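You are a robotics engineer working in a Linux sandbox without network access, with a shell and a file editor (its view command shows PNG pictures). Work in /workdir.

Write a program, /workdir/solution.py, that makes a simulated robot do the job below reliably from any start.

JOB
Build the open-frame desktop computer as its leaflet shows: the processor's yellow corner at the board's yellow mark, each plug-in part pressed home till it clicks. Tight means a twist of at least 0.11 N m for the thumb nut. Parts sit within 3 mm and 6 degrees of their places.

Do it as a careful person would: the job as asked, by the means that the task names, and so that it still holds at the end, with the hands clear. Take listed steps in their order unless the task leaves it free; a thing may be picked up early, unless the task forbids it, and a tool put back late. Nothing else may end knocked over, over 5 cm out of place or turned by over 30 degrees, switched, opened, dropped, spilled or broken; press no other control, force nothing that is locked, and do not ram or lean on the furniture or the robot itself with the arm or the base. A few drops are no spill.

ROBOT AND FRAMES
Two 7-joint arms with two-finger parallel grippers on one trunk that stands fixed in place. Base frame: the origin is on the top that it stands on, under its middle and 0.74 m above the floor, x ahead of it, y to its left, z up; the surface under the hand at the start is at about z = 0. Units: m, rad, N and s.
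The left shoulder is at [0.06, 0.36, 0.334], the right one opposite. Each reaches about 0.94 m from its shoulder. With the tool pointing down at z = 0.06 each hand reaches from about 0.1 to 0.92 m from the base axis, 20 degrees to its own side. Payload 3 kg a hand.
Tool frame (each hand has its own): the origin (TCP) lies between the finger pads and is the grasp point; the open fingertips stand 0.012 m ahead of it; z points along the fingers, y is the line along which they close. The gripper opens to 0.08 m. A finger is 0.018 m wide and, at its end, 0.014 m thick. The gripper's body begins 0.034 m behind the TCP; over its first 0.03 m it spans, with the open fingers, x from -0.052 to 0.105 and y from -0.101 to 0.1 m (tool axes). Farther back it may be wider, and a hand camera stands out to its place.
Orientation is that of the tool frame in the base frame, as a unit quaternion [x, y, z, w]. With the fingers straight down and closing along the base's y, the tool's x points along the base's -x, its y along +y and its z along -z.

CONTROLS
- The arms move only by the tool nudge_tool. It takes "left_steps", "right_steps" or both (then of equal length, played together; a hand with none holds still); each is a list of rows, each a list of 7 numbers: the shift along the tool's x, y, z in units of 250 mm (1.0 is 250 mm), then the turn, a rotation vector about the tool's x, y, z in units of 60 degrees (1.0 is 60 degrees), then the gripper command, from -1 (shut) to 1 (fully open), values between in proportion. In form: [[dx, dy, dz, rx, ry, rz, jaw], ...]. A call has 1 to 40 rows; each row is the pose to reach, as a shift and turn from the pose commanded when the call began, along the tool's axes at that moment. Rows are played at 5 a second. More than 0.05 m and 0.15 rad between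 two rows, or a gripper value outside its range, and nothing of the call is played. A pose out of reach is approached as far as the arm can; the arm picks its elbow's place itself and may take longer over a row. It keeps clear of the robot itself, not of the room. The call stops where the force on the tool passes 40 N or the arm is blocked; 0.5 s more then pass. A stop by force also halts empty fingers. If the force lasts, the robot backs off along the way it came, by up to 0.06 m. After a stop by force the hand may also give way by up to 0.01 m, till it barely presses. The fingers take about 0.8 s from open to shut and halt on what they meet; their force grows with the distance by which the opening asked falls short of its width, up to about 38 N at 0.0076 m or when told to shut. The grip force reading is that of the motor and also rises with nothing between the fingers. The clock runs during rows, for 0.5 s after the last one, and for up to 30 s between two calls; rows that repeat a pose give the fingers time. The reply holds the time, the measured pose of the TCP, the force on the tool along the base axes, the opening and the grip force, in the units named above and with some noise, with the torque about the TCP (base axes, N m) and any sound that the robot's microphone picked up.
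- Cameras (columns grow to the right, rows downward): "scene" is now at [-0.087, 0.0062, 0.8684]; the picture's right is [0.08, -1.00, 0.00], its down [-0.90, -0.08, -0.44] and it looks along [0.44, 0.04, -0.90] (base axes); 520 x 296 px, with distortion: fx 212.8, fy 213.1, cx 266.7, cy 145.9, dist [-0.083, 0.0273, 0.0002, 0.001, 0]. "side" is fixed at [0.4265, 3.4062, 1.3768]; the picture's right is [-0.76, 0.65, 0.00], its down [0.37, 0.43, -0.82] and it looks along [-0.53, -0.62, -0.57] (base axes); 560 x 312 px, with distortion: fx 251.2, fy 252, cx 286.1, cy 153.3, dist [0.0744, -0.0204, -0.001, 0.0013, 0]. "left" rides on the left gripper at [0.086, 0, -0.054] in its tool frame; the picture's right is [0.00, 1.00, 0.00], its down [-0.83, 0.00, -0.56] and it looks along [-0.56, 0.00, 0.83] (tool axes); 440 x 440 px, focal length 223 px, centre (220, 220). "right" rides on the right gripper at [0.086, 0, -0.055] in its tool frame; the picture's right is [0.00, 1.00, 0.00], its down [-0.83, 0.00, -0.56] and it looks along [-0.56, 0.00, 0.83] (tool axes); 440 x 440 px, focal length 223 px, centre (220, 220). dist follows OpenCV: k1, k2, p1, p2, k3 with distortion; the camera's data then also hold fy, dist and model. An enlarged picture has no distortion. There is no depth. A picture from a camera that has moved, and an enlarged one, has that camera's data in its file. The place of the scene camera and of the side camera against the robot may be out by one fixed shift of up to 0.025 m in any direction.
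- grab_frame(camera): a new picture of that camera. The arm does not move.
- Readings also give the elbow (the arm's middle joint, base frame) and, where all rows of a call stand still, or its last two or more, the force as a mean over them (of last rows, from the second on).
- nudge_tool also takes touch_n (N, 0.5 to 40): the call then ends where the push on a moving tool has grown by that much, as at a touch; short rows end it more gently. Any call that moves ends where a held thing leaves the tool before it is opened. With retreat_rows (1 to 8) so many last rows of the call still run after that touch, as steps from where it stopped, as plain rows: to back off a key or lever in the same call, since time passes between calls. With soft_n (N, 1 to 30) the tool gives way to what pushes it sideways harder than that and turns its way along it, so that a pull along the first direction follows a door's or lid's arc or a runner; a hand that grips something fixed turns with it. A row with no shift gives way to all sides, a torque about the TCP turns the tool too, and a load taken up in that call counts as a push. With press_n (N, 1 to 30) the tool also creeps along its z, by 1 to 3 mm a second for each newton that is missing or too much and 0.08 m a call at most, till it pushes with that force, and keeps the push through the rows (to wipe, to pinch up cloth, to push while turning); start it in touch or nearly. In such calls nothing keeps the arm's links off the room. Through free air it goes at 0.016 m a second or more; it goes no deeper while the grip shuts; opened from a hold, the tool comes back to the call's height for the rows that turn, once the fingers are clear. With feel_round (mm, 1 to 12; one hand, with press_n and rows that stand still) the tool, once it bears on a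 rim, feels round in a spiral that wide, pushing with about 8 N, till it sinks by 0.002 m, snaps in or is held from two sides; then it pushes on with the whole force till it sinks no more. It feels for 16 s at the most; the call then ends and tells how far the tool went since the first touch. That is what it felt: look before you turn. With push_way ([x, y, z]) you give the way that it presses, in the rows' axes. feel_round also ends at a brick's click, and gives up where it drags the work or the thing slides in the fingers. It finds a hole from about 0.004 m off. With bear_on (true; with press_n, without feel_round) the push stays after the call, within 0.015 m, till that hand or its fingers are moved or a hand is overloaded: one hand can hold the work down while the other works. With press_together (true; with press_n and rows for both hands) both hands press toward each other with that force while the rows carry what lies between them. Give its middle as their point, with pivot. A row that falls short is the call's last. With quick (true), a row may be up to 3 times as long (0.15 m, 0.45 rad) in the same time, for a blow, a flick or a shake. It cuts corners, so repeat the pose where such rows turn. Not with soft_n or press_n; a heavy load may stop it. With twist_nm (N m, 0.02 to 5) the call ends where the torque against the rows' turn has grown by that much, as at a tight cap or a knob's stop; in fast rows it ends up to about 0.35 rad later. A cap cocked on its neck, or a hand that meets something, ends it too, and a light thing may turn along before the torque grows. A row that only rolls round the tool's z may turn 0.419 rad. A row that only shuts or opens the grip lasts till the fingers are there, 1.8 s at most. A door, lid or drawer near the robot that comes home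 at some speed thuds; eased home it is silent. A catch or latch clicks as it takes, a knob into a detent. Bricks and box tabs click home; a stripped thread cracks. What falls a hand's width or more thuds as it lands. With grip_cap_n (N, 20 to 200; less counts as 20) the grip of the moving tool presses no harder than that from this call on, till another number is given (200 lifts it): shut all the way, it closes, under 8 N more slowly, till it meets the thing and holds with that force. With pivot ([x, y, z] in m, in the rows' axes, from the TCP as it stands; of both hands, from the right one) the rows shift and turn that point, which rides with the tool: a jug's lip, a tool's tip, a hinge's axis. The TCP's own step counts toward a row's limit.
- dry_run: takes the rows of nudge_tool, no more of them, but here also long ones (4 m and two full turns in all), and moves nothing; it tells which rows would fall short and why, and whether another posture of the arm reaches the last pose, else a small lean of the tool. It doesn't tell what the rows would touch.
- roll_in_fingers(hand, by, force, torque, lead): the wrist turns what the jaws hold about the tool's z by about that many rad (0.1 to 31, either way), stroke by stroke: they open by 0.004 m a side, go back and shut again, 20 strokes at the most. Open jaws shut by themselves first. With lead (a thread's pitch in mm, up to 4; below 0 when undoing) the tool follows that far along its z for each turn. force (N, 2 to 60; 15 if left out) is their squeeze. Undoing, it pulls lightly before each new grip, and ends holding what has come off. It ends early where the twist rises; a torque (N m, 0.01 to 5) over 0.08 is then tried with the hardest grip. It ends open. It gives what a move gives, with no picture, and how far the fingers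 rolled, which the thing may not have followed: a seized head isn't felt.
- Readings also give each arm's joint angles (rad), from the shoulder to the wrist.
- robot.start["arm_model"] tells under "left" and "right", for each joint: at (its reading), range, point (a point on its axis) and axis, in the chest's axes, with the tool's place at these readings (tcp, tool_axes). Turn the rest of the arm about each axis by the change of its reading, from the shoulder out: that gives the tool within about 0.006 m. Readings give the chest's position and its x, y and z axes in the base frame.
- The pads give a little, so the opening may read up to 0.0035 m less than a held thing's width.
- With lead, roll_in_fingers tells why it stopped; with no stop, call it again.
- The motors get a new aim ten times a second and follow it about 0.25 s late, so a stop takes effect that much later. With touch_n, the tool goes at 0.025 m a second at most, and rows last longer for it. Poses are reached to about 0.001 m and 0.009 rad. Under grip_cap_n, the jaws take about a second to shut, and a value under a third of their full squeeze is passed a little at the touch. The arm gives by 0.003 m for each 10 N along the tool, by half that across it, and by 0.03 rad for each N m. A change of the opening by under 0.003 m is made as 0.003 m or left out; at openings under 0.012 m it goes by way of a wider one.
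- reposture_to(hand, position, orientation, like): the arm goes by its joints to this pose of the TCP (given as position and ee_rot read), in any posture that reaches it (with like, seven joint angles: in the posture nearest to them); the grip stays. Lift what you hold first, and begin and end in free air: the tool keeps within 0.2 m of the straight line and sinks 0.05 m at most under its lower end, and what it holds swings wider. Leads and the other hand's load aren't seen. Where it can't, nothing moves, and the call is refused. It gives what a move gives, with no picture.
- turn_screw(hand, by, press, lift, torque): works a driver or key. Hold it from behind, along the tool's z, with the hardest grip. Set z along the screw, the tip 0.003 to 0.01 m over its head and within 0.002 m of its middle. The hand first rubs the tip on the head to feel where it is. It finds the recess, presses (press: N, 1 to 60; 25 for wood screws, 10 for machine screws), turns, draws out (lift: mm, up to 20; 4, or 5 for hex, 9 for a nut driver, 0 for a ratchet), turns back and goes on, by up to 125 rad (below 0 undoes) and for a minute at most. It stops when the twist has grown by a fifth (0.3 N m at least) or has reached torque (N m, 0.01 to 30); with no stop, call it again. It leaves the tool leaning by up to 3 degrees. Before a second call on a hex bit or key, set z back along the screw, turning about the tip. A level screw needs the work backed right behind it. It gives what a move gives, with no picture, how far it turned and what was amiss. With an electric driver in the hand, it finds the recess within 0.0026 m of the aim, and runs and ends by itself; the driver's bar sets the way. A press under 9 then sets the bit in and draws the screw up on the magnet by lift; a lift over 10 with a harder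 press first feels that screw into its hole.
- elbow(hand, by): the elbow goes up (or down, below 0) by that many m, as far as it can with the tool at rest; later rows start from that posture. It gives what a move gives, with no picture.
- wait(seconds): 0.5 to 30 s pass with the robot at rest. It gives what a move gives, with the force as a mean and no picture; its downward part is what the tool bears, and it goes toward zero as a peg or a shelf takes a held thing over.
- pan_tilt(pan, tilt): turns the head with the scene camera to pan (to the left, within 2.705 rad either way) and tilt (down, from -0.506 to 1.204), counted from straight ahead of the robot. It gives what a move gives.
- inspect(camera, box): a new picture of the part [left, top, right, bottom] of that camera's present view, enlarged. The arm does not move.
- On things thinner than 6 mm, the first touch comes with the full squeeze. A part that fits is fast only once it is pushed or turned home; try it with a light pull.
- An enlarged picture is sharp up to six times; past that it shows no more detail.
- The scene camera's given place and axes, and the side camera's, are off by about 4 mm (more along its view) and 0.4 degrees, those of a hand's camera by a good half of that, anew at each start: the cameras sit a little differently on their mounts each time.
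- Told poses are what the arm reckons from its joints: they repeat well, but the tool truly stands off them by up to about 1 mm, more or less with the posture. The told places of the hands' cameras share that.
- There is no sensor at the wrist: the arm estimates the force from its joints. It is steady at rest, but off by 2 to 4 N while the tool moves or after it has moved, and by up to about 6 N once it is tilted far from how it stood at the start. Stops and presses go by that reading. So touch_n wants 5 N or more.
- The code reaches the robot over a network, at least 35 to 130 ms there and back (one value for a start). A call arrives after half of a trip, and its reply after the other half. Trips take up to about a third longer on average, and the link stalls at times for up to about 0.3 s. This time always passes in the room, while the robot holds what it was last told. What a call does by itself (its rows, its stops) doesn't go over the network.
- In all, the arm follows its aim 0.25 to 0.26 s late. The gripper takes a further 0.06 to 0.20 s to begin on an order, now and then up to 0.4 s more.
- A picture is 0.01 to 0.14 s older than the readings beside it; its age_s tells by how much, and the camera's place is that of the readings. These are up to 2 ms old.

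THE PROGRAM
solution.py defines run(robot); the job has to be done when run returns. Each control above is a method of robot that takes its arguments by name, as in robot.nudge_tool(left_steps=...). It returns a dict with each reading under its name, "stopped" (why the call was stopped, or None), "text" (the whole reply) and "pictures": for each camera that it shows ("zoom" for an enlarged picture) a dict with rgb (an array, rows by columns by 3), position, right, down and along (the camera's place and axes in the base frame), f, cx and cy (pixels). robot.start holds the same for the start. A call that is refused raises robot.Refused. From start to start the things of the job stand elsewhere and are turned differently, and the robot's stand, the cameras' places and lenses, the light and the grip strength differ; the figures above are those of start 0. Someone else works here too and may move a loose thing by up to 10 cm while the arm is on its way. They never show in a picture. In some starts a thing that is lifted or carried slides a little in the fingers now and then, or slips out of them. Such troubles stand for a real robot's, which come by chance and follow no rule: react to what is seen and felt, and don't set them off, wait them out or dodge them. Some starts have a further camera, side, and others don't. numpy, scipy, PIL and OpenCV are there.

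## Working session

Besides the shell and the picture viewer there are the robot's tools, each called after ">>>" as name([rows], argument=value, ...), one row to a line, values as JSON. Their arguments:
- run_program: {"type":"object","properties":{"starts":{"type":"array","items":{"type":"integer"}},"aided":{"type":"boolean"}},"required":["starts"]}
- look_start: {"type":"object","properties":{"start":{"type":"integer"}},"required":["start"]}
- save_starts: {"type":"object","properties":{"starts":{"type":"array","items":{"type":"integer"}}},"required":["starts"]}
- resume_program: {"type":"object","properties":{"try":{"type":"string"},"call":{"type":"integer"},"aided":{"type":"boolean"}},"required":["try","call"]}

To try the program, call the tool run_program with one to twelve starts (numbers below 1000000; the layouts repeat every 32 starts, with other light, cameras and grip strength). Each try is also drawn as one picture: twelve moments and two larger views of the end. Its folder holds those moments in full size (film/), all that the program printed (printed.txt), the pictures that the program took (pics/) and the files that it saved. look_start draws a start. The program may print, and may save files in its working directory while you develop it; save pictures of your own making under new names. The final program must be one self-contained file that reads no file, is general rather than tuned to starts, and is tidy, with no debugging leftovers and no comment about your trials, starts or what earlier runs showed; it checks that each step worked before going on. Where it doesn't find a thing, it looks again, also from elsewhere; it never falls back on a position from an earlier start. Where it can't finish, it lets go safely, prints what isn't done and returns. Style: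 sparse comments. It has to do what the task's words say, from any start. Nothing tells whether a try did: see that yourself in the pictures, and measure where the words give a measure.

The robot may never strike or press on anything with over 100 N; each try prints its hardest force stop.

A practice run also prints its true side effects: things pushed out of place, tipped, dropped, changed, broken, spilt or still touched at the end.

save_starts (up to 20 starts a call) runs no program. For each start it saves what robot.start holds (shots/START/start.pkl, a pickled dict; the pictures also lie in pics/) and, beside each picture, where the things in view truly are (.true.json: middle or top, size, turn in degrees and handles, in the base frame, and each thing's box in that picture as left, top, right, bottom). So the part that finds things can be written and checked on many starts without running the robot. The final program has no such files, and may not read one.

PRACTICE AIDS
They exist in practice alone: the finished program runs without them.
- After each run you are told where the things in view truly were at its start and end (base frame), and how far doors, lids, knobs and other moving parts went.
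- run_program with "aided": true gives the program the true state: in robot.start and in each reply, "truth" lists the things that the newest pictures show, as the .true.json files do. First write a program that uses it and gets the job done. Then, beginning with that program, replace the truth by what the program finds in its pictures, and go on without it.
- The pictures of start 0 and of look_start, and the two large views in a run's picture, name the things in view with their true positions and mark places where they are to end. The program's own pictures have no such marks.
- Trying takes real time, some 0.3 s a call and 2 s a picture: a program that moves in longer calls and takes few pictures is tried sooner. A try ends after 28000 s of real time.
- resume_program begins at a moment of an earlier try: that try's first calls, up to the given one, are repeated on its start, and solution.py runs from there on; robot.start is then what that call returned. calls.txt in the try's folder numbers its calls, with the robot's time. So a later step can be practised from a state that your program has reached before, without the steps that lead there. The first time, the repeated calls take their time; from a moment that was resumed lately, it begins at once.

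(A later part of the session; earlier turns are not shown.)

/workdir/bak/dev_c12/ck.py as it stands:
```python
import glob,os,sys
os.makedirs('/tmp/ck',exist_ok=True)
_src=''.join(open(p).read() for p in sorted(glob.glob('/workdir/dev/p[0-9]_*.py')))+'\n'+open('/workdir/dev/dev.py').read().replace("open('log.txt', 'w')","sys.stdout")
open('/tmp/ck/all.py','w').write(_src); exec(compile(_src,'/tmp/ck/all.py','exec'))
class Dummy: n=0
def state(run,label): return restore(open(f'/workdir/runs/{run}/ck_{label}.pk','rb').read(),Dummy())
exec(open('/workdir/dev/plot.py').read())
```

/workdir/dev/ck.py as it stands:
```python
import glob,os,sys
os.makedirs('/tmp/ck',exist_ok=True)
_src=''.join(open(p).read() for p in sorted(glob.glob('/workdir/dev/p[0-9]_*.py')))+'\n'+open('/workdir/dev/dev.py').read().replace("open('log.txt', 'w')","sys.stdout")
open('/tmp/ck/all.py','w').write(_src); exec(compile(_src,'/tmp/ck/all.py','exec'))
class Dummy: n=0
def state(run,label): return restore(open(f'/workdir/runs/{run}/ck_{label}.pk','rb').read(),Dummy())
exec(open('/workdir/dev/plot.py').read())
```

View /workdir/v/a.png

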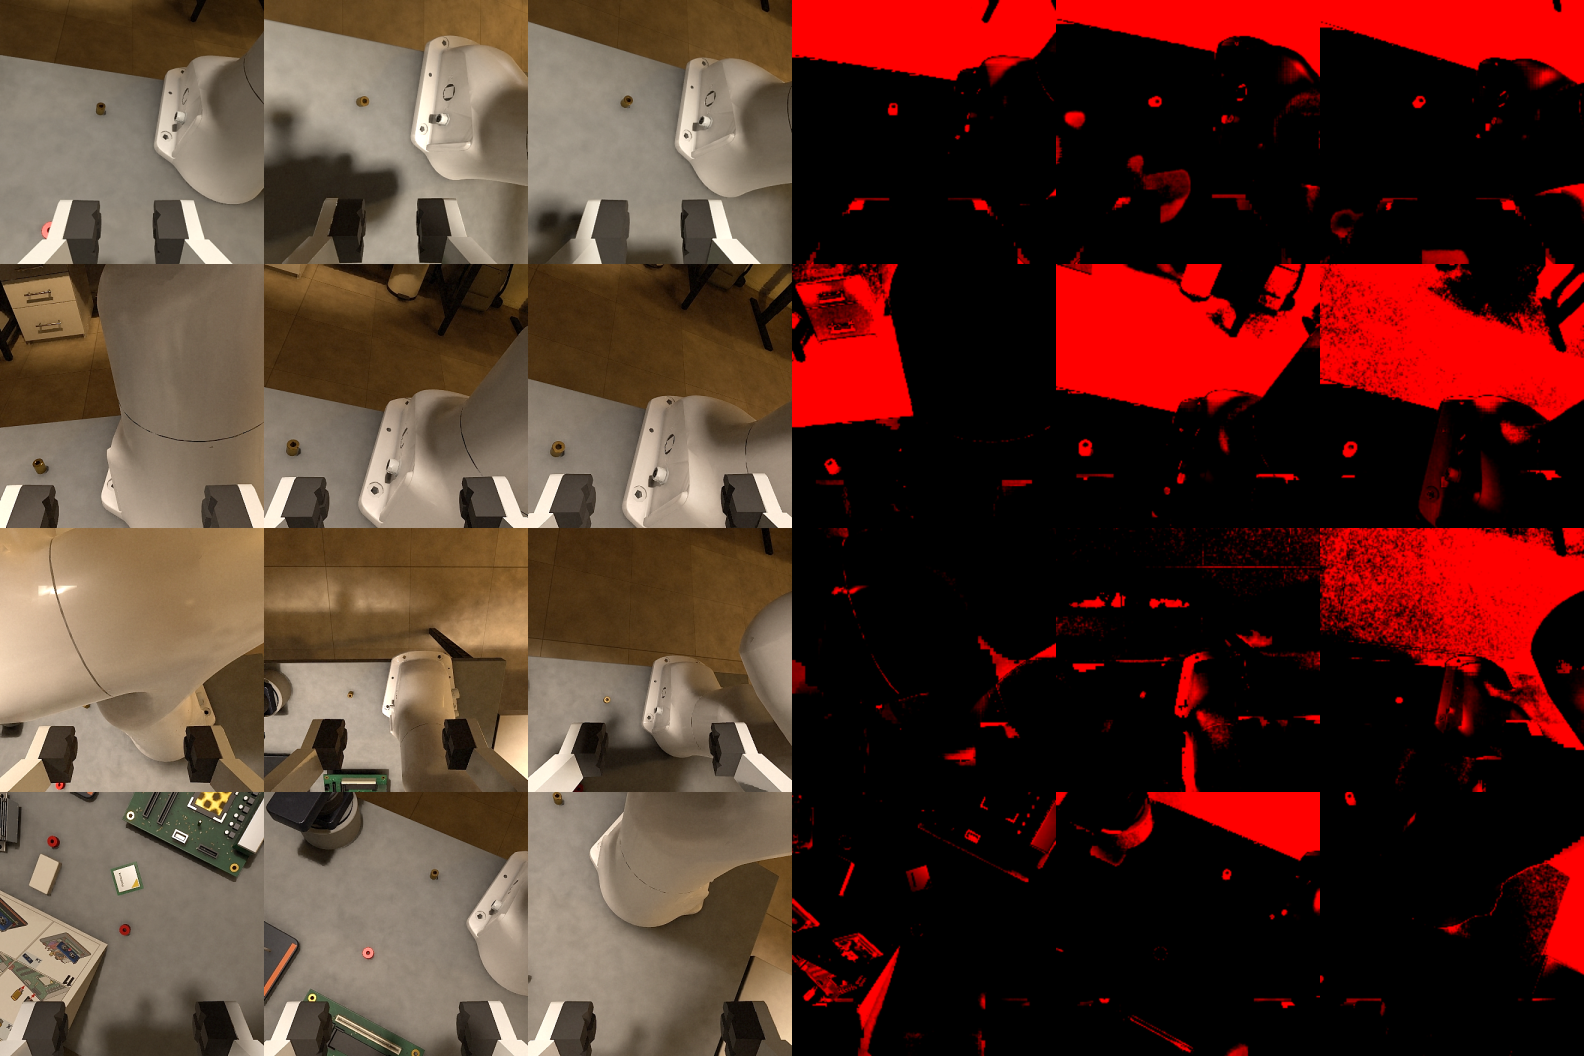

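```bash
cd /workdir && ls runs/03[5-8]_*/*_pin.pk | wc -l; ls runs/03[5-8]_*/*_seek.pk | wc -l; python3 t40.py '038_start13/*_pin.pk' -v 2>&1 | grep -A9 "lead \[ *3[23]" | head -40; ls runs/038_start13/*_pin.pk | head -20 | tr '\n' ' '
```

```text
253
91
runs/038_start13/1478_pin.pk wireless card lead [334.  -3.  44.] -> -0.67 [312. -10.  54. 106. -11.  87.] mid [328.  -9.  49.] 5s
    option -1.4 0.19 -0.67 0.04 312,-10,54,106,-11,87
runs/038_start13/1488_pin.pk wireless card lead [ 628. -348.    7.] -> -0.50 [ 617. -330.   -1.  -81.   18. -136.] mid [ 627. -342.    2.] 5s
    option -0.81 0.02 -0.5 0.04 617,-330,-1,-81,18,-136
runs/038_start13/1498_pin.pk wireless card lead [ 153. -452.    7.] -> -0.44 [ 142. -433.   15. -104.   -7. -163.] mid [ 146. -448.   12.] 5s
    option -0.72 0.04 -0.44 0.04 142,-433,15,-104,-7,-163
runs/038_start13/1565_pin.pk wireless card lead [391.  25.  47.] -> 0.27 [374.  36.  49.  87. -70. 164.] mid [378.  51.  49.] 7s
    option 0.08 0.33 0.27 0 374,36,49,87,-70,164
    option -0.34 0.22 -0.12 0 384,70,53,-118,-66,-168
    option -0.03 0.21 0.02 0 375,45,40,11,23,-138
--
runs/038_start13/1658_pin.pk wireless card lead [329.  -7.  40.] -> -0.55 [347.  -8.  46.  87.   2. -90.] mid [331.  -8.  45.] 5s
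    option -1.43 0.33 -0.55 0.04 347,-8,46,87,2,-90
runs/038_start13/1669_pin.pk wireless card lead [ 653. -362.    4.] -> -0.50 [ 644. -351.   -3.  -90.   18. -163.] mid [ 648. -367.   -2.] 5s
    option -0.81 0.02 -0.5 0.04 644,-351,-3,-90,18,-163
runs/038_start13/1678_pin.pk wireless card lead [ 648. -577.    7.] -> -0.47 [ 643. -567.   13.  -92.   28.  177.] mid [ 642. -583.   13.] 5s
    option -0.76 0.03 -0.47 0.04 643,-567,13,-92,28,177
runs/038_start13/1747_pin.pk wireless card lead [ 193. -183.   24.] -> -0.66 [ 182. -173.   32.  -99.   -6. -161.] mid [ 187. -189.   30.] 5s
    option -1.18 0.04 -0.66 0.04 182,-173,32,-99,-6,-161
runs/038_start13/1757_pin.pk wireless card lead [594. 466.   5.] -> -0.44 [579. 456.  -2. -93. -17. -36.] mid [588. 469.  -1.] 5s
    option -0.75 0.05 -0.44 0.04 579,456,-2,-93,-17,-36
--
runs/038_start13/1994_pin.pk wireless card lead [337.  -4.  43.] -> -0.79 [337.  16.  45. 106.  12.  -1.] mid [336.   1.  39.] 5s
    option -1.74 0.23 -0.79 0.04 337,16,45,106,12,-1
runs/038_start13/2004_pin.pk wireless card lead [ 629. -347.    4.] -> -0.50 [ 613. -335.    6.  -79.    5. -109.] mid [ 628. -341.   10.] 5s
    option -0.82 0.03 -0.5 0.04 613,-335,6,-79,5,-109
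runs/038_start13/2014_pin.pk wireless card lead [ 149. -446.    6.] -> -0.45 [ 153. -457.    5. -101.    9.   41.] mid [ 142. -445.    3.] 5s
    option -0.76 0.05 -0.45 0.04 153,-457,5,-101,9,41
runs/038_start13/203_pin.pk spacer lead [160. 120.   8.] -> 1.18 [ 160.  120.   14. -180.   -0.   -8.] mid [160. 120.   7.] 7s
    option 1.08 0.65 1.12 0 160,120,14,-179,-0,-7
    option 1.08 0.65 1.18 0.06 160,120,14,-180,-0,-8
    option 1.07 0.65 1.12 0 160,120,0,0,-1,49
runs/038_start13/1016_pin.pk runs/038_start13/1318_pin.pk runs/038_start13/1337_pin.pk runs/038_start13/1357_pin.pk runs/038_start13/1368_pin.pk runs/038_start13/1435_pin.pk runs/038_start13/1478_pin.pk runs/038_start13/1488_pin.pk runs/038_start13/1498_pin.pk runs/038_start13/1565_pin.pk runs/038_start13/1584_pin.pk runs/038_start13/1606_pin.pk runs/038_start13/1616_pin.pk runs/038_start13/1658_pin.pk runs/038_start13/1669_pin.pk runs/038_start13/1678_pin.pk runs/038_start13/1747_pin.pk runs/038_start13/1757_pin.pk runs/038_start13/1799_pin.pk runs/038_start13/1809_pin.pk 
```

```bash
cd /workdir && wc -l dev/*.py && ls runs | tail -20 && cat dev/p2_stray.py
```

```text
    53 dev/arm1.py
     7 dev/ck.py
    10 dev/dbg.py
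    64 dev/dev.py
    23 dev/e1.py
    18 dev/e2.py
     8 dev/ed.py
    35 dev/kin0.py
    36 dev/lib0.py
    13 dev/m1.py
    21 dev/m10.py
    12 dev/m2.py
    15 dev/m3.py
     9 dev/m4.py
    11 dev/m5.py
    31 dev/m6.py
    72 dev/m7.py
    34 dev/m8.py
    36 dev/m9.py
   132 dev/off.py
    90 dev/p0_base.py
   324 dev/p1_fit.py
   165 dev/p2_find.py
   140 dev/p2_parts.py
   151 dev/p2_stray.py
   201 dev/p3_arm.py
   274 dev/p4_hand.py
   251 dev/p5_bench.py
   284 dev/p6_grip.py
   723 dev/p7_job.py
    16 dev/plot.py
    25 dev/x.py
  3284 total
036_start12
036_start13
036_start14
036_start15
036_start3
036_start6
036_start7
036_start8
036_start9
037_start14
038_start1
038_start11
038_start13
038_start3
038_start6
038_start7
038_start8
038_start9
039_start1
040_start1
# ---------------------------------------------------------------- finding a part that may lie any way up

class Relief:
    """The heights of the known things, on a grid over the bench."""
    GRAIN = 2.0

    def __init__(self, things, bounds):
        self.origin = bounds[0]
        x, y = np.meshgrid(*(np.arange(a, b, self.GRAIN) for a, b in bounds.T), indexing='ij')
        self.points = np.stack([x, y, 0 * x], -1)
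        for shape, T in things:
            corners = apply(T, shape.points)[:, :2]
            under = ((self.points[..., :2] > corners.min(0)) & (self.points[..., :2] < corners.max(0))).all(-1)
            eye = np.r_[corners.mean(0), 1e5]
            rays = unit(self.points[under] * (1, 1, 0) - eye)
            far = shape.cast(apply(inv(T), eye), rays @ T[:3, :3])[0]
            self.points[under, 2] = np.maximum(self.points[under, 2], eye[2] + rays[:, 2] * far)
        self.heights = cv2.erode(self.points[..., 2].astype(np.float32), np.ones((3, 3)))

    def gap(self, P):
        """How far each set of points could sink."""
        i, j = np.moveaxis(np.round((P[..., :2] - self.origin) / self.GRAIN).astype(int), -1, 0)
        return (P[..., 2] - self.heights[i.clip(0, len(self.heights) - 1), j.clip(0, self.heights.shape[1] - 1)]).min(-1)


@functools.lru_cache(None)
def skin(part):
    """Points spread over the part, from its middle, with their paints and their normals scaled by area."""
    half, rows = part.shape.half, []
    counts = np.ceil(2 * half / np.sqrt(half @ np.roll(half, 1) / 28)).astype(int).clip(2)
    for axis, side in itertools.product(range(3), (-1, 1)):
        cuts = [(2 * np.arange(n) + 1 - n) / n * h if k != axis else [0] for k, (n, h) in enumerate(zip(counts, half))]
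        way, cell = side * np.eye(3)[axis], np.delete(2 * half / counts, axis).prod()
        rays = unit(np.array(list(itertools.product(*cuts))) - 1e5 * way)
        far, paint, _ = part.shape.cast(part.shape.middle + 1e5 * way, rays)
        rows += [np.r_[1e5 * way + d * ray, cell * way, p] for d, ray, p in zip(far, rays, paint) if np.isfinite(d)]
    rows = np.array(rows, np.float32)
    return rows[:, :3], rows[:, 3:6], rows[:, 6].astype(int)


class Trace:
    """Where in a view each of a part's paints shows better than the known things explain."""

    def __init__(self, view, part):
        sight, self.view = Sight(view), view
        uv = np.stack(np.meshgrid(*(np.arange(0, n, 2.0) for n in view.size)), -1)
        tones, under = sight.at(uv)
        under = np.where(KNOWN[under], under, PAINTS.index('black'))
        other = np.min([np.where(cv2.dilate(np.uint8(under == p), np.ones((5, 5))), paint_distance(tones, p), 6)
                        for p in np.unique(under)], 0)
        self.far = sight.far[sight.cell(uv)]
        self.maps = np.zeros((len(PAINTS), *under.shape), np.float32)
        for p in np.unique(part.shape.paint[KNOWN[part.shape.paint]]):
            self.maps[p] = np.clip((other - paint_distance(tones, p)) / 4, -1, 1) * min(1.0, 0.4 + norm(TONES[p, 1:]))
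        if FINS in part.shape.paint:
            self.maps[FINS] = 0.6 * cv2.morphologyEx(np.float32(likeness(tones, FINS, under)), cv2.MORPH_OPEN, np.ones((8, 8)))

    def cells(self, P):
        """The points' places in the maps, and whether they are in sight."""
        uv = self.view.project(P)
        j, i = np.moveaxis((uv / 2 + 0.5).astype(int).clip(0, np.array(self.far.shape[::-1]) - 1), -1, 0)
        return i, j, self.view.inside(uv) & (norm(P - self.view.T[:3, 3], axis=-1) < self.far[i, j] + 6)


def traces_on(relief, traces, part):
    """The places where the part's paints show most."""
    P = relief.points + (0, 0, 1.5 * part.shape.half.min())
    total, count = np.zeros(P.shape[:2]), 0.7
    for trace in traces:
        i, j, seen = trace.cells(P)
        total, count = total + seen * trace.maps.max(0)[i, j], count + seen
    size = int(np.sort(part.shape.half)[1] / relief.GRAIN) * 2 + 1
    heat = cv2.GaussianBlur(total / count * (P[..., 2] < 110), (0, 0), size / 3)
    tops = np.argwhere(heat >= cv2.dilate(heat, np.ones((2 * size + 1, 2 * size + 1))))
    return [P[i, j] for i, j in sorted(tops, key=lambda ij: -heat[ij[0], ij[1]])[:6] if heat[i, j] > 0.25 * heat.max()]


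def shown(traces, part, R, middles):
    """How well the part's paints show if it is turned by each of R about each of these middles."""
    points, normals, paints = skin(part)
    P, total = points @ R.transpose(0, 2, 1) + middles[:, None], 0.0
    for trace in traces:
        i, j, seen = trace.cells(P)
        area = np.maximum(0, (unit(trace.view.T[:3, 3] - middles)[:, None] @ R)[:, 0] @ normals.T)
        total += (seen * area * trace.maps[paints, i, j]).sum(1)
    return total / (np.abs(normals).sum() / 6 * max(1, len(traces)))


def settle(relief, traces, part, place, reach, count=1500):
    """Lets many poses round the place compete; gives the best for each way up as (score, pose)."""
    traces = [trace for trace in traces if trace.cells(place + (0, 0, 20))[2]][:4]
    rng, lying = np.random.default_rng(0), Rotation.from_matrix([T[:3, :3] for T in ANY_WAY])

    def judged(turns, spots):
        R = turns.as_matrix().astype(np.float32)
        middles = spots - np.outer(relief.gap(skin(part)[0] @ R.transpose(0, 2, 1) + spots[:, None] * (1, 1, 0)), (0, 0, 1))
        unlikely = 0.006 * np.abs(spots[:, 2]) + 0.03 * (1 - np.abs(R[:, 2]).max(1)) ** 0.5
        return shown(traces, part, R, middles) - unlikely, middles

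    turns = Rotation.from_rotvec(np.outer(rng.uniform(0, 7, 3 * count), (0, 0, 1))) * lying[rng.integers(6, size=3 * count)]
    turns = Rotation.from_rotvec(rng.normal(size=(3 * count, 3)) * rng.choice((0, 0.3), (3 * count, 1))) * turns
    spots = np.r_[place[:2], 0] + rng.normal(size=(3 * count, 3)) * (reach / 2, reach / 2, 0)
    for spread in 0.2 * 0.72 ** np.arange(8):
        scores, _ = judged(turns, spots)
        ups = (turns.as_matrix()[:, 2] @ lying.as_matrix()[:, 2].T).argmax(1)
        best = np.concatenate([ids[np.argsort(-scores[ids])[:int(100 * spread) + 2]] for ids in map(np.flatnonzero, ups == np.c_[:6])])
        heirs, noise = np.resize(best, count), rng.normal(size=(count, 6)) * spread * (np.c_[:count] >= len(best))
        noise *= rng.random((count, 6)) < 0.6
        turns = Rotation.from_rotvec(noise[:, :3] * min(2, 35 / part.radius + 0.4)) * turns[heirs]
        spots = spots[heirs] + noise[:, 3:] * (20 + part.radius / 4)
    turns, spots = turns[:len(best)], spots[:len(best)]
    (scores, middles), found = judged(turns, spots), []
    for k in np.argsort(-scores):
        T = pose(*middles[k]) @ twist(np.r_[0, 0, 0, turns[k].as_rotvec(degrees=True)]) @ pose(*-part.shape.middle)
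        if all(T[2, :3] @ other[2, :3] < 0.9 for _, other in found):
            found.append((scores[k], T))
    return found


def flattened(relief, part, T):
    """The pose next to T in which the part lies level on what is under it."""
    middle, up = apply(T, part.shape.middle), np.eye(3)[np.abs(T[2, :3]).argmax()] * np.sign(T[2, :3])
    if part.turns == 0 and abs(T[2, 2]) < 0.7:
        up = unit(T[2, :3] * (1, 1, 0))
    turn = Rotation.align_vectors([(0, 0, 1)], [T[:3, :3] @ up])[0].as_rotvec(degrees=True)
    T = pose(*middle) @ twist(np.r_[0, 0, 0, turn]) @ pose(*-middle) @ T
    return shifted(T, z=-relief.gap(apply(T, np.vstack([part.shape.points, part.shape.middle + skin(part)[0]]))))


def pin_down(relief, views, part, place, hints=()):
    """The part's pose from close views of the place, with a score; `hints` are poses that it may well have."""
    traces, starts, options = [Trace(view, part) for view in views], [], []
    found = settle(relief, traces, part, place, 6 + part.radius / 3)
    for guess in [T for score, T in found[:4] if score > 0.5 * found[0][0]]:
        for T in [guess] + [guess @ turn for turn in part.rivals if (guess @ turn)[2, :3] @ guess[2, :3] > 0.7]:
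            level = flattened(relief, part, T)
            starts.append((T, (3, 3, 0), (3, 3, 3, 6, 6, 5), 0))
            if near(level @ pose(*part.shape.middle), T @ pose(*part.shape.middle), 7, 25):
                starts.append((level, (3, 3, 0), (3, 3, 0.4, 0, 0, 5), 0.06))
    starts += [(T, (6, 6, 6), (3, 3, 3, 2, 2, 3), 0.04) for T in hints]
    for T, spans, free, bonus in starts:
        middle, spin = apply(T, part.shape.middle), min(5.0, 130 / part.radius)
        guesses = [turned(T, middle, rz=k * spin) for k in range(-3, 4) if part.turns or abs(T[2, 2]) < 0.9 or k == 0]
        fit = search(part.shape, guesses, views, grid(spans, 1.5), free, 'table', 1.6, pose(*middle))
        paints = shown(traces, part, fit.T[None, :3, :3], apply(fit.T, [part.shape.middle]))[0]
        paints = max(paints, 0.3) if part in DRAB else paints
        options.append((fit.score + bonus + 0.5 * paints - 0.3 * off_colour(part.shape, fit.T, views), fit.T))
        log('    option', paints, fit.score, options[-1][0], bonus, show(fit.T))  #dbg
    return max(options, key=lambda option: option[0], default=(0, None))
```

```bash
cd /workdir && cat dev/p5_bench.py && cat t40.py && cat mk.py
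```

```text
# ---------------------------------------------------------------- what is where

# How many there are of each loose part, and the score with which one usually shows.
LOOSE = {CARD: (1, 0.8), FAN: (1, 0.9), DRIVE: (1, 1.0), PAD: (1, 0.8), PROCESSOR: (1, 1.05), SINK: (1, 0.95),
         BUTTON: (1, 0.8), NUT: (4, 1.15), SPACER: (4, 1.15)}


class Thing:
    """A part at a pose; it rides with the thing or arm that it is `on`."""

    def __init__(self, part, T, on=None):
        self.part, self.local, self.on = part, T, on
        self.fitted, self.doubtful, self.origin = False, False, T

    @property
    def T(self):
        return self.local if self.on is None else self.on.T @ self.local

    @property
    def middle(self):
        return apply(self.T, self.part.shape.middle)

    @property
    def points(self):
        return apply(self.T, self.part.shape.points)

    def put(self, T, on):
        self.local, self.on = rigid(T if on is None else inv(on.T) @ T), on


class Bench:
    def __init__(self, robot):
        self.robot, self.things, self.room, self.clicks, self.sweeps = robot, [], [], 0, 0
        self.refused, self.barren = [], []  # tool poses that came to nothing; places where a part only seemed to be
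        self.arms = [Arm(robot, side, self) for side in ('left', 'right')]
        self.arms[0].other, self.arms[1].other = self.arms[::-1]
        self.bounds = np.array([(-120.0, -760.0), (760.0, 760.0)])
        self.frame = self.board = self.holder = None

    def add(self, part, T, on=None):
        self.things.append(Thing(part, T, on))
        return self.things[-1]

    def standing(self, *but):
        return [(thing.part.shape, thing.T) for thing in self.things if thing not in but and not isinstance(thing.on, Arm)]

    def walls(self):
        return [(Shape([box(*np.outer(half, (-1, 1)).ravel(), 'any')], 1e4), T) for T, half in self.room]

    def boxes(self):
        return [(T @ pose(*shape.middle), shape.half) for shape, T in self.standing() if shape not in (LEAFLET.shape, FOOTING.shape)]

    def dress(self, views, *but):
        """Tells the views what stands in them, leaving out what is to be looked for."""
        for view in views:
            view.others = self.standing(*but, *view.moving) + [pair for key, pair in view.moving.items() if key not in but]
        return views

    def use(self, arm):
        if not arm.other.held:
            arm.other.park()

    # ---- the first look round

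    def head_view(self, frame):
        picture = self.robot.inspect(camera='scene', box=frame)['pictures']['zoom']
        return View(picture, camera_pose(picture))

    def overview(self):
        """The head camera gives the walls and the three big things."""
        self.room = [(pose(1200, 0, 0), np.array([560, 2000, 2000])), (pose(0, -1020, 0), np.array([2000, 500, 2000]))]
        for arm in self.arms:
            arm.calibrate()
        self.add(FOOTING, pose())
        for pan, tilt in (0, 1.05), (0.12, 0.95), (-0.12, 1.15):
            self.robot.pan_tilt(pan=pan, tilt=tilt)
            near, wide = self.head_view([105, 70, 415, 246]), self.head_view([40, 0, 480, 250])
            found = {part: self.big_thing(part, near) for part in (FRAME, BOARD, STOCKED)}
            leaflet = search(LEAFLET.shape, [pose(540, 0, 0, rz=-90)], [wide], grid((160, 260, 0), 6),
                             (8, 8, 15, 0.5, 0.5, 1), 'any', 6)
            log('overview', [(p.name, round(s, 2), show(T)) for p, (s, T) in found.items()], leaflet.score, show(leaflet.T))  #dbg
            if min(score for score, _ in found.values()) > 0.35 and leaflet.score > 0.45:
                break
        else:
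            raise Trouble('the frame, the board, the card holder or the leaflet was not found')
        wide.others = [(LEAFLET.shape, leaflet.T)]
        mat = search(MAT.shape, [shifted(leaflet.T, 180)], [wide], grid((60, 60, 0), 6), (8, 8, 15, 0.1, 0.1, 0.5), 'any', 6)
        self.frame, self.board = self.add(FRAME, found[FRAME][1]), self.add(BOARD, found[BOARD][1])
        self.holder = self.add(HOLDER, found[STOCKED][1])
        for part, T in IN_HOLDER:
            self.add(part, T, self.holder)
        self.leaflet = self.add(LEAFLET, pose(*leaflet.T[:2, 3], rz=-90))
        self.mat = pose(*mat.T[:2, 3])
        self.furnish()

    def big_thing(self, part, view):
        sight = Sight(view)
        T = TopView(sight, 5, self.bounds).matches(part, pose(), 1)[0][1]
        T[2, 3] = BOARD_ON_STAND if part is BOARD else 0
        fits = [refine(part.shape, T @ pose(rz=turn), [view], (8, 8, 0.1, 0.1, 0.1, 3), 'table', reach=(6, 4, 3, 2))
                for turn in (0, 90, 180, 270)]
        return max(((fit.score + 0.5 * sight.painted(part.shape, fit.T)[0], fit.T) for fit in fits), key=lambda pair: pair[0])

    def furnish(self):
        """The walls stand behind the leaflet and along the mat's right edge; the bench's far left is taken."""
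        foot, y = self.leaflet.T[0, 3], self.mat[1, 3]
        self.room = [(pose(foot + 675, 0, 0), np.array([500, 2000, 2000])), (pose(0, y - 1122, 0), np.array([2000, 500, 2000])),
                     (pose(0, y + 1120, 0), np.array([2000, 500, 200])),
                     (pose(*self.leaflet.T[:2, 3], ry=27) @ pose(60, 0, 148), np.array([62, 212, 152]))]
        self.bounds = np.array([(-60, y - 630), (foot + 180, y + 610)])

    def shift_all(self, x, y):
        for thing in self.frame, self.board, self.holder, self.leaflet:
            thing.put(shifted(thing.T, x, y), None)
        self.mat = shifted(self.mat, x, y)
        self.furnish()

    def sweep(self):
        """Pictures from above that cover the bench, each time from other places."""
        (x0, y0), (x1, y1) = self.bounds
        views, phase, self.sweeps = [], self.sweeps, self.sweeps + 1
        for arm in self.arms:
            self.use(arm)
            side = np.sign(arm.home[1, 3])
            rows = [y for y in np.linspace(y0 + 150, y1 - 150, 5 + phase % 2) if y * side > 0]
            for k, y in enumerate(sorted(rows, key=abs)):
                for x in np.linspace(x0 + 170, x1 - 230, 2 + phase % 2)[::1 if k % 2 else -1]:
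                    for pull in 0.4, 0.6, 0.8:
                        eye = np.r_[(1 - pull) * np.array([x, y]) + pull * np.array([340, 250 * side]), 470 - 40 * (phase % 3)]
                        if arm.go(hand_looking(eye, (x, y, 0), 25 * (phase % 3 and (-1) ** phase))):
                            views.append(arm.look(2.0))
                            break
        return views

    def look_down(self, place, height=430.0, span=200.0, turn=0.0, aside=(0, 0)):
        """A picture from above that takes in `span` round the place."""
        for arm in sorted(self.arms, key=lambda arm: abs(norm(arm.chain.points[0, :2] - place[:2]) - 400)):
            self.use(arm)
            for pull in 0.1, 0.35, 0.6, 0.85:
                eye = np.r_[(1 - pull) * place[:2] + pull * np.array([340, 0.55 * arm.home[1, 3]]) + aside, height]
                if arm.go(hand_looking(eye, place, turn)):
                    return [arm.look(np.clip(0.98 * norm(eye - place) / span, 1, 6))]
        return []

    def survey(self):
        views = self.dress(self.look_down(self.frame.middle), self.frame)
        fit = search(FRAME.shape, [self.frame.T], views, grid((39, 39, 0), 3), (5, 5, 0.1, 0.05, 0.05, 2), 'table', 3)
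        if fit.score > 0.4:
            self.shift_all(*(fit.T[:2, 3] - self.frame.T[:2, 3]))
        views = self.sweep()
        for thing, shape in (self.frame, FRAME.shape), (self.board, BOARD.shape), (self.holder, STOCKED.shape):
            self.dress(views, thing, *(t for t in self.things if t.on is thing))
            fit = search(shape, [thing.T], views, grid((15, 15, 0), 3), (5, 5, 0.1, 0.05, 0.05, 2), 'table', 3)
            log('survey', thing.part.name, round(fit.score, 2), show(fit.T), show(thing.T))  #dbg
            thing.put(fit.T, None)
        self.add(REST, shifted(self.board.T, z=-self.board.T[2, 3]))
        leads = {part: [] for part in LOOSE}
        for phase, share in enumerate((0.82, 0.78, 0.66)):
            if self.missing():
                self.gather(self.sweep() if phase else views, leads, share)

    def missing(self):
        return [part for part, (count, _) in LOOSE.items() if sum(thing.part is part for thing in self.things) < count]

    def gather(self, views, leads, share):
        """Adds the loose parts that show with that share of their usual score, the big ones first."""
        tops = [TopView(Sight(view), 2, self.bounds) for view in self.dress(views)]
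        for part in self.missing():
            leads[part] += [lead for top in tops for lead in spot(top, part, part.rests)]
            for score, T in sorted(leads[part], key=lambda lead: -lead[0]):
                if score > share * LOOSE[part][1] and part in self.missing() and self.vacant(part, apply(T, part.shape.middle)):
                    self.add(part, T)
                    log('found', part.name, round(score, 2), show(T))  #dbg

    def vacant(self, part, middle):
        for thing in self.things:
            if thing.part.body is not None and thing.part is not BOARD or thing.part is PAD and part is not PROCESSOR:
                above = apply(inv(thing.T), (*middle[:2], thing.middle[2]))
                if (np.abs(above - thing.part.shape.middle) < thing.part.shape.half + 3).all():
                    return False
        return not self.on_leaflet(middle)

    def on_leaflet(self, place):
        return place[0] > self.leaflet.T[0, 3] - 2 and abs(place[1] - self.leaflet.T[1, 3]) < 212

    # ---- looking again

    def look_round(self, place, span):
        height = place[2] + np.clip(1.5 * span, 230, 430)
        return self.dress([view for turn in (0, 120, 240)
                           for view in self.look_down(place, height, span, 0, 0.4 * height * pose(rz=turn + 60)[:2, 0])])

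    def likely(self, part, T):
        middle = apply(T, part.shape.middle)
        on_robot = part in DRAB and FOOTING.shape.distance(middle[None])[0] < 0.8 * part.shape.half.min() + 8 * (part is BUTTON)
        return 0.0 if on_robot or self.on_leaflet(middle) else 0.8 ** sum(norm(middle - place) < 20 for place in self.barren)

    def leads(self, relief, views, part):
        """The few likeliest poses of a missing part: by its outline if it has little colour, and by its paints."""
        found, traces = [], [Trace(view, part) for view in views]
        if part in DRAB or part is PROCESSOR:
            for top in [TopView(Sight(view), 2.5, self.bounds) for view in views]:
                found += [(2 * score - 1, T) for score, T in spot(top, part, ANY_WAY)]
        found += [settle(relief, traces, part, place, part.radius / 2 + 8, 400)[0] for place in traces_on(relief, traces, part)]
        found = [(score * self.likely(part, T) ** 3, T) for score, T in found]
        found.sort(key=lambda lead: -lead[0])
        log('leads', part.name, *[np.r_[10 * score, apply(T, part.shape.middle), tilt_of(T)] for score, T in found[:6]])  #dbg
        return [T for score, T in found if score > max(0.1, 0.4 * found[0][0])]

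    def seek(self, part, place=None, hints=()):
        """Looks for a part that is missing: at the poses `hints`, round the place where it was last, then everywhere."""
        relief, tried, leads = Relief(self.standing(), self.bounds), [], list(hints)
        for look in range(0 if place is not None else 3, 6):
            if look:
                views = self.look_round(np.r_[place[:2], 20], 50 + 120 * look) if look < 3 else self.dress(self.sweep())
                dump('seek', self.robot, views, part.shape, pose(), pose())  #dbg
                leads = self.leads(relief, views, part)
            middles, count = [apply(T, part.shape.middle) for T in leads], len(tried)
            for middle in middles:
                if len(tried) < count + 3 and all(norm(middle - other) > 15 for _, _, other in tried):
                    views = self.look_round(middle, part.radius + 55)
                    guesses = [T for T, other in zip(leads, middles) if norm(middle - other) < 25][:4]
                    score, T = pin_down(relief, views, part, middle, guesses)
                    tried.append((score and score * self.likely(part, T), T, middle if look else middle + 99))
                    dump('pin', self.robot, views, part.shape, np.array(guesses), tried[-1][1])  #dbg
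                    if tried[-1][0] > 0.8:
                        break
            score, T, _ = max(tried, key=lambda option: option[0], default=(0, None, None))
            if score > 0.8 - 0.15 * min(look, 1) - 0.03 * look:
                log('FOUND', part.name, score, show(T), apply(T, part.shape.middle))  #dbg
                thing = self.add(part, T @ overturned(part) if part.turns == 0 and T[2, 2] < 0 else T)
                thing.doubtful = score < 0.9
                return thing
        raise Trouble(f'the {part.name} was not found')

    def find_base(self, base):
        """Looks for the frame, the board or the holder when it is not where it was; tells how far it has moved."""
        for arm in self.arms:
            arm.park()
        for turn in 0, 50, -50:
            views = self.dress(self.look_down(base.middle, 430, 260, turn), base, *(t for t in self.things if t.on is base))
            guesses = [turned(base.T, base.middle, rz=angle) for angle in range(-30, 31, 3)]
            fit = search(base.part.shape, guesses, views, grid((112, 112, 0), 4), (5, 5, 0.1, 0, 0, 2), 'table', 4)
            log('find base', fit.score, show(fit.T))  #dbg
            if fit.score > 0.3:
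                moved = sum(gap(base.T, fit.T))
                base.put(fit.T, base.on)
                return moved
        raise Trouble(f'the {base.part.name} was not found')


import sys,time; sys.path.insert(0,'/workdir/dev')
exec(open('/workdir/dev/ck.py').read())
def case(f):
    d=pickle.load(open(f,'rb')); sh=lambda n: globals()[n].shape if isinstance(n,str) else Shape([Solid(p,c,weight=0) for p,c in n])
    vs=[View(dict(rgb=v['rgb'],f=v['f'],cx=v['c'][0]+.5,cy=v['c'][1]+.5),v['T'],[(sh(n),X) for n,X in v['others']]) for v in d['views']]
    return globals()[d['shape']],d['T0'],d['T'],vs,[(sh(n),X) for n,X in d['views'][0]['others'] if isinstance(n,str)]
_log=log
def test(f):
    global log
    lines=[]; log=lambda *a: lines.append(' '.join(str(round(float(x),2)) if isinstance(x,(float,np.floating)) else ','.join('%.0f'%v for v in x) if isinstance(x,np.ndarray) else str(x) for x in a))
    t0=time.time(); part,G,T,vs,st=case(f); b=state(f.split('/')[1],'survey').bench
    rel=Relief(st,b.bounds)
    if 'seek' in f:
        L=b.leads(rel,vs,part); return '%s %s %.0fs'%(f,lines[-1],time.time()-t0)
    G=list(G); mid=apply(G[0] if len(G) else T,part.shape.middle)
    s,X=pin_down(rel,vs,part,mid,G)
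    return '%s %s lead %s -> %.2f %s mid %s %.0fs'%(f,part.name,mid.round(),s,show(X).round(),apply(X,part.shape.middle).round(),time.time()-t0)+('\n'+'\n'.join(lines) if V else '')
V='-v' in sys.argv
if __name__=='__main__':
    with multiprocessing.Pool(2) as P:
        for l in P.imap(test,[f for a in sys.argv[1:] if a!='-v' for f in sorted(glob.glob('runs/'+a))]): print(l,flush=True)
"""mk.py final | mk.py dev [main.py] [TRY LABEL]"""
import sys,glob,base64,pickle,re
parts=sorted(glob.glob('dev/p[0-9]_*.py'))
src=''.join(open(p).read() for p in parts)
if sys.argv[1]=='final':
    src=''.join(l for l in src.splitlines(True) if not l.rstrip().endswith('#dbg'))
    src=src.rstrip()+'\n'
else:
    src+='\n'+open('dev/dev.py').read()+'\nSTATE = None\n'
    if len(sys.argv)>4:
        d=open(f'runs/{sys.argv[3]}/ck_{sys.argv[4]}.pk','rb').read()
        src+='STATE = base64.b64decode(%r)\n'%base64.b64encode(d).decode(); print('try',sys.argv[3],'call',pickle.loads(d)[0])
    src+=open('dev/'+sys.argv[2]).read()
open('solution.py','w').write(src); compile(src,'solution.py','exec')
```

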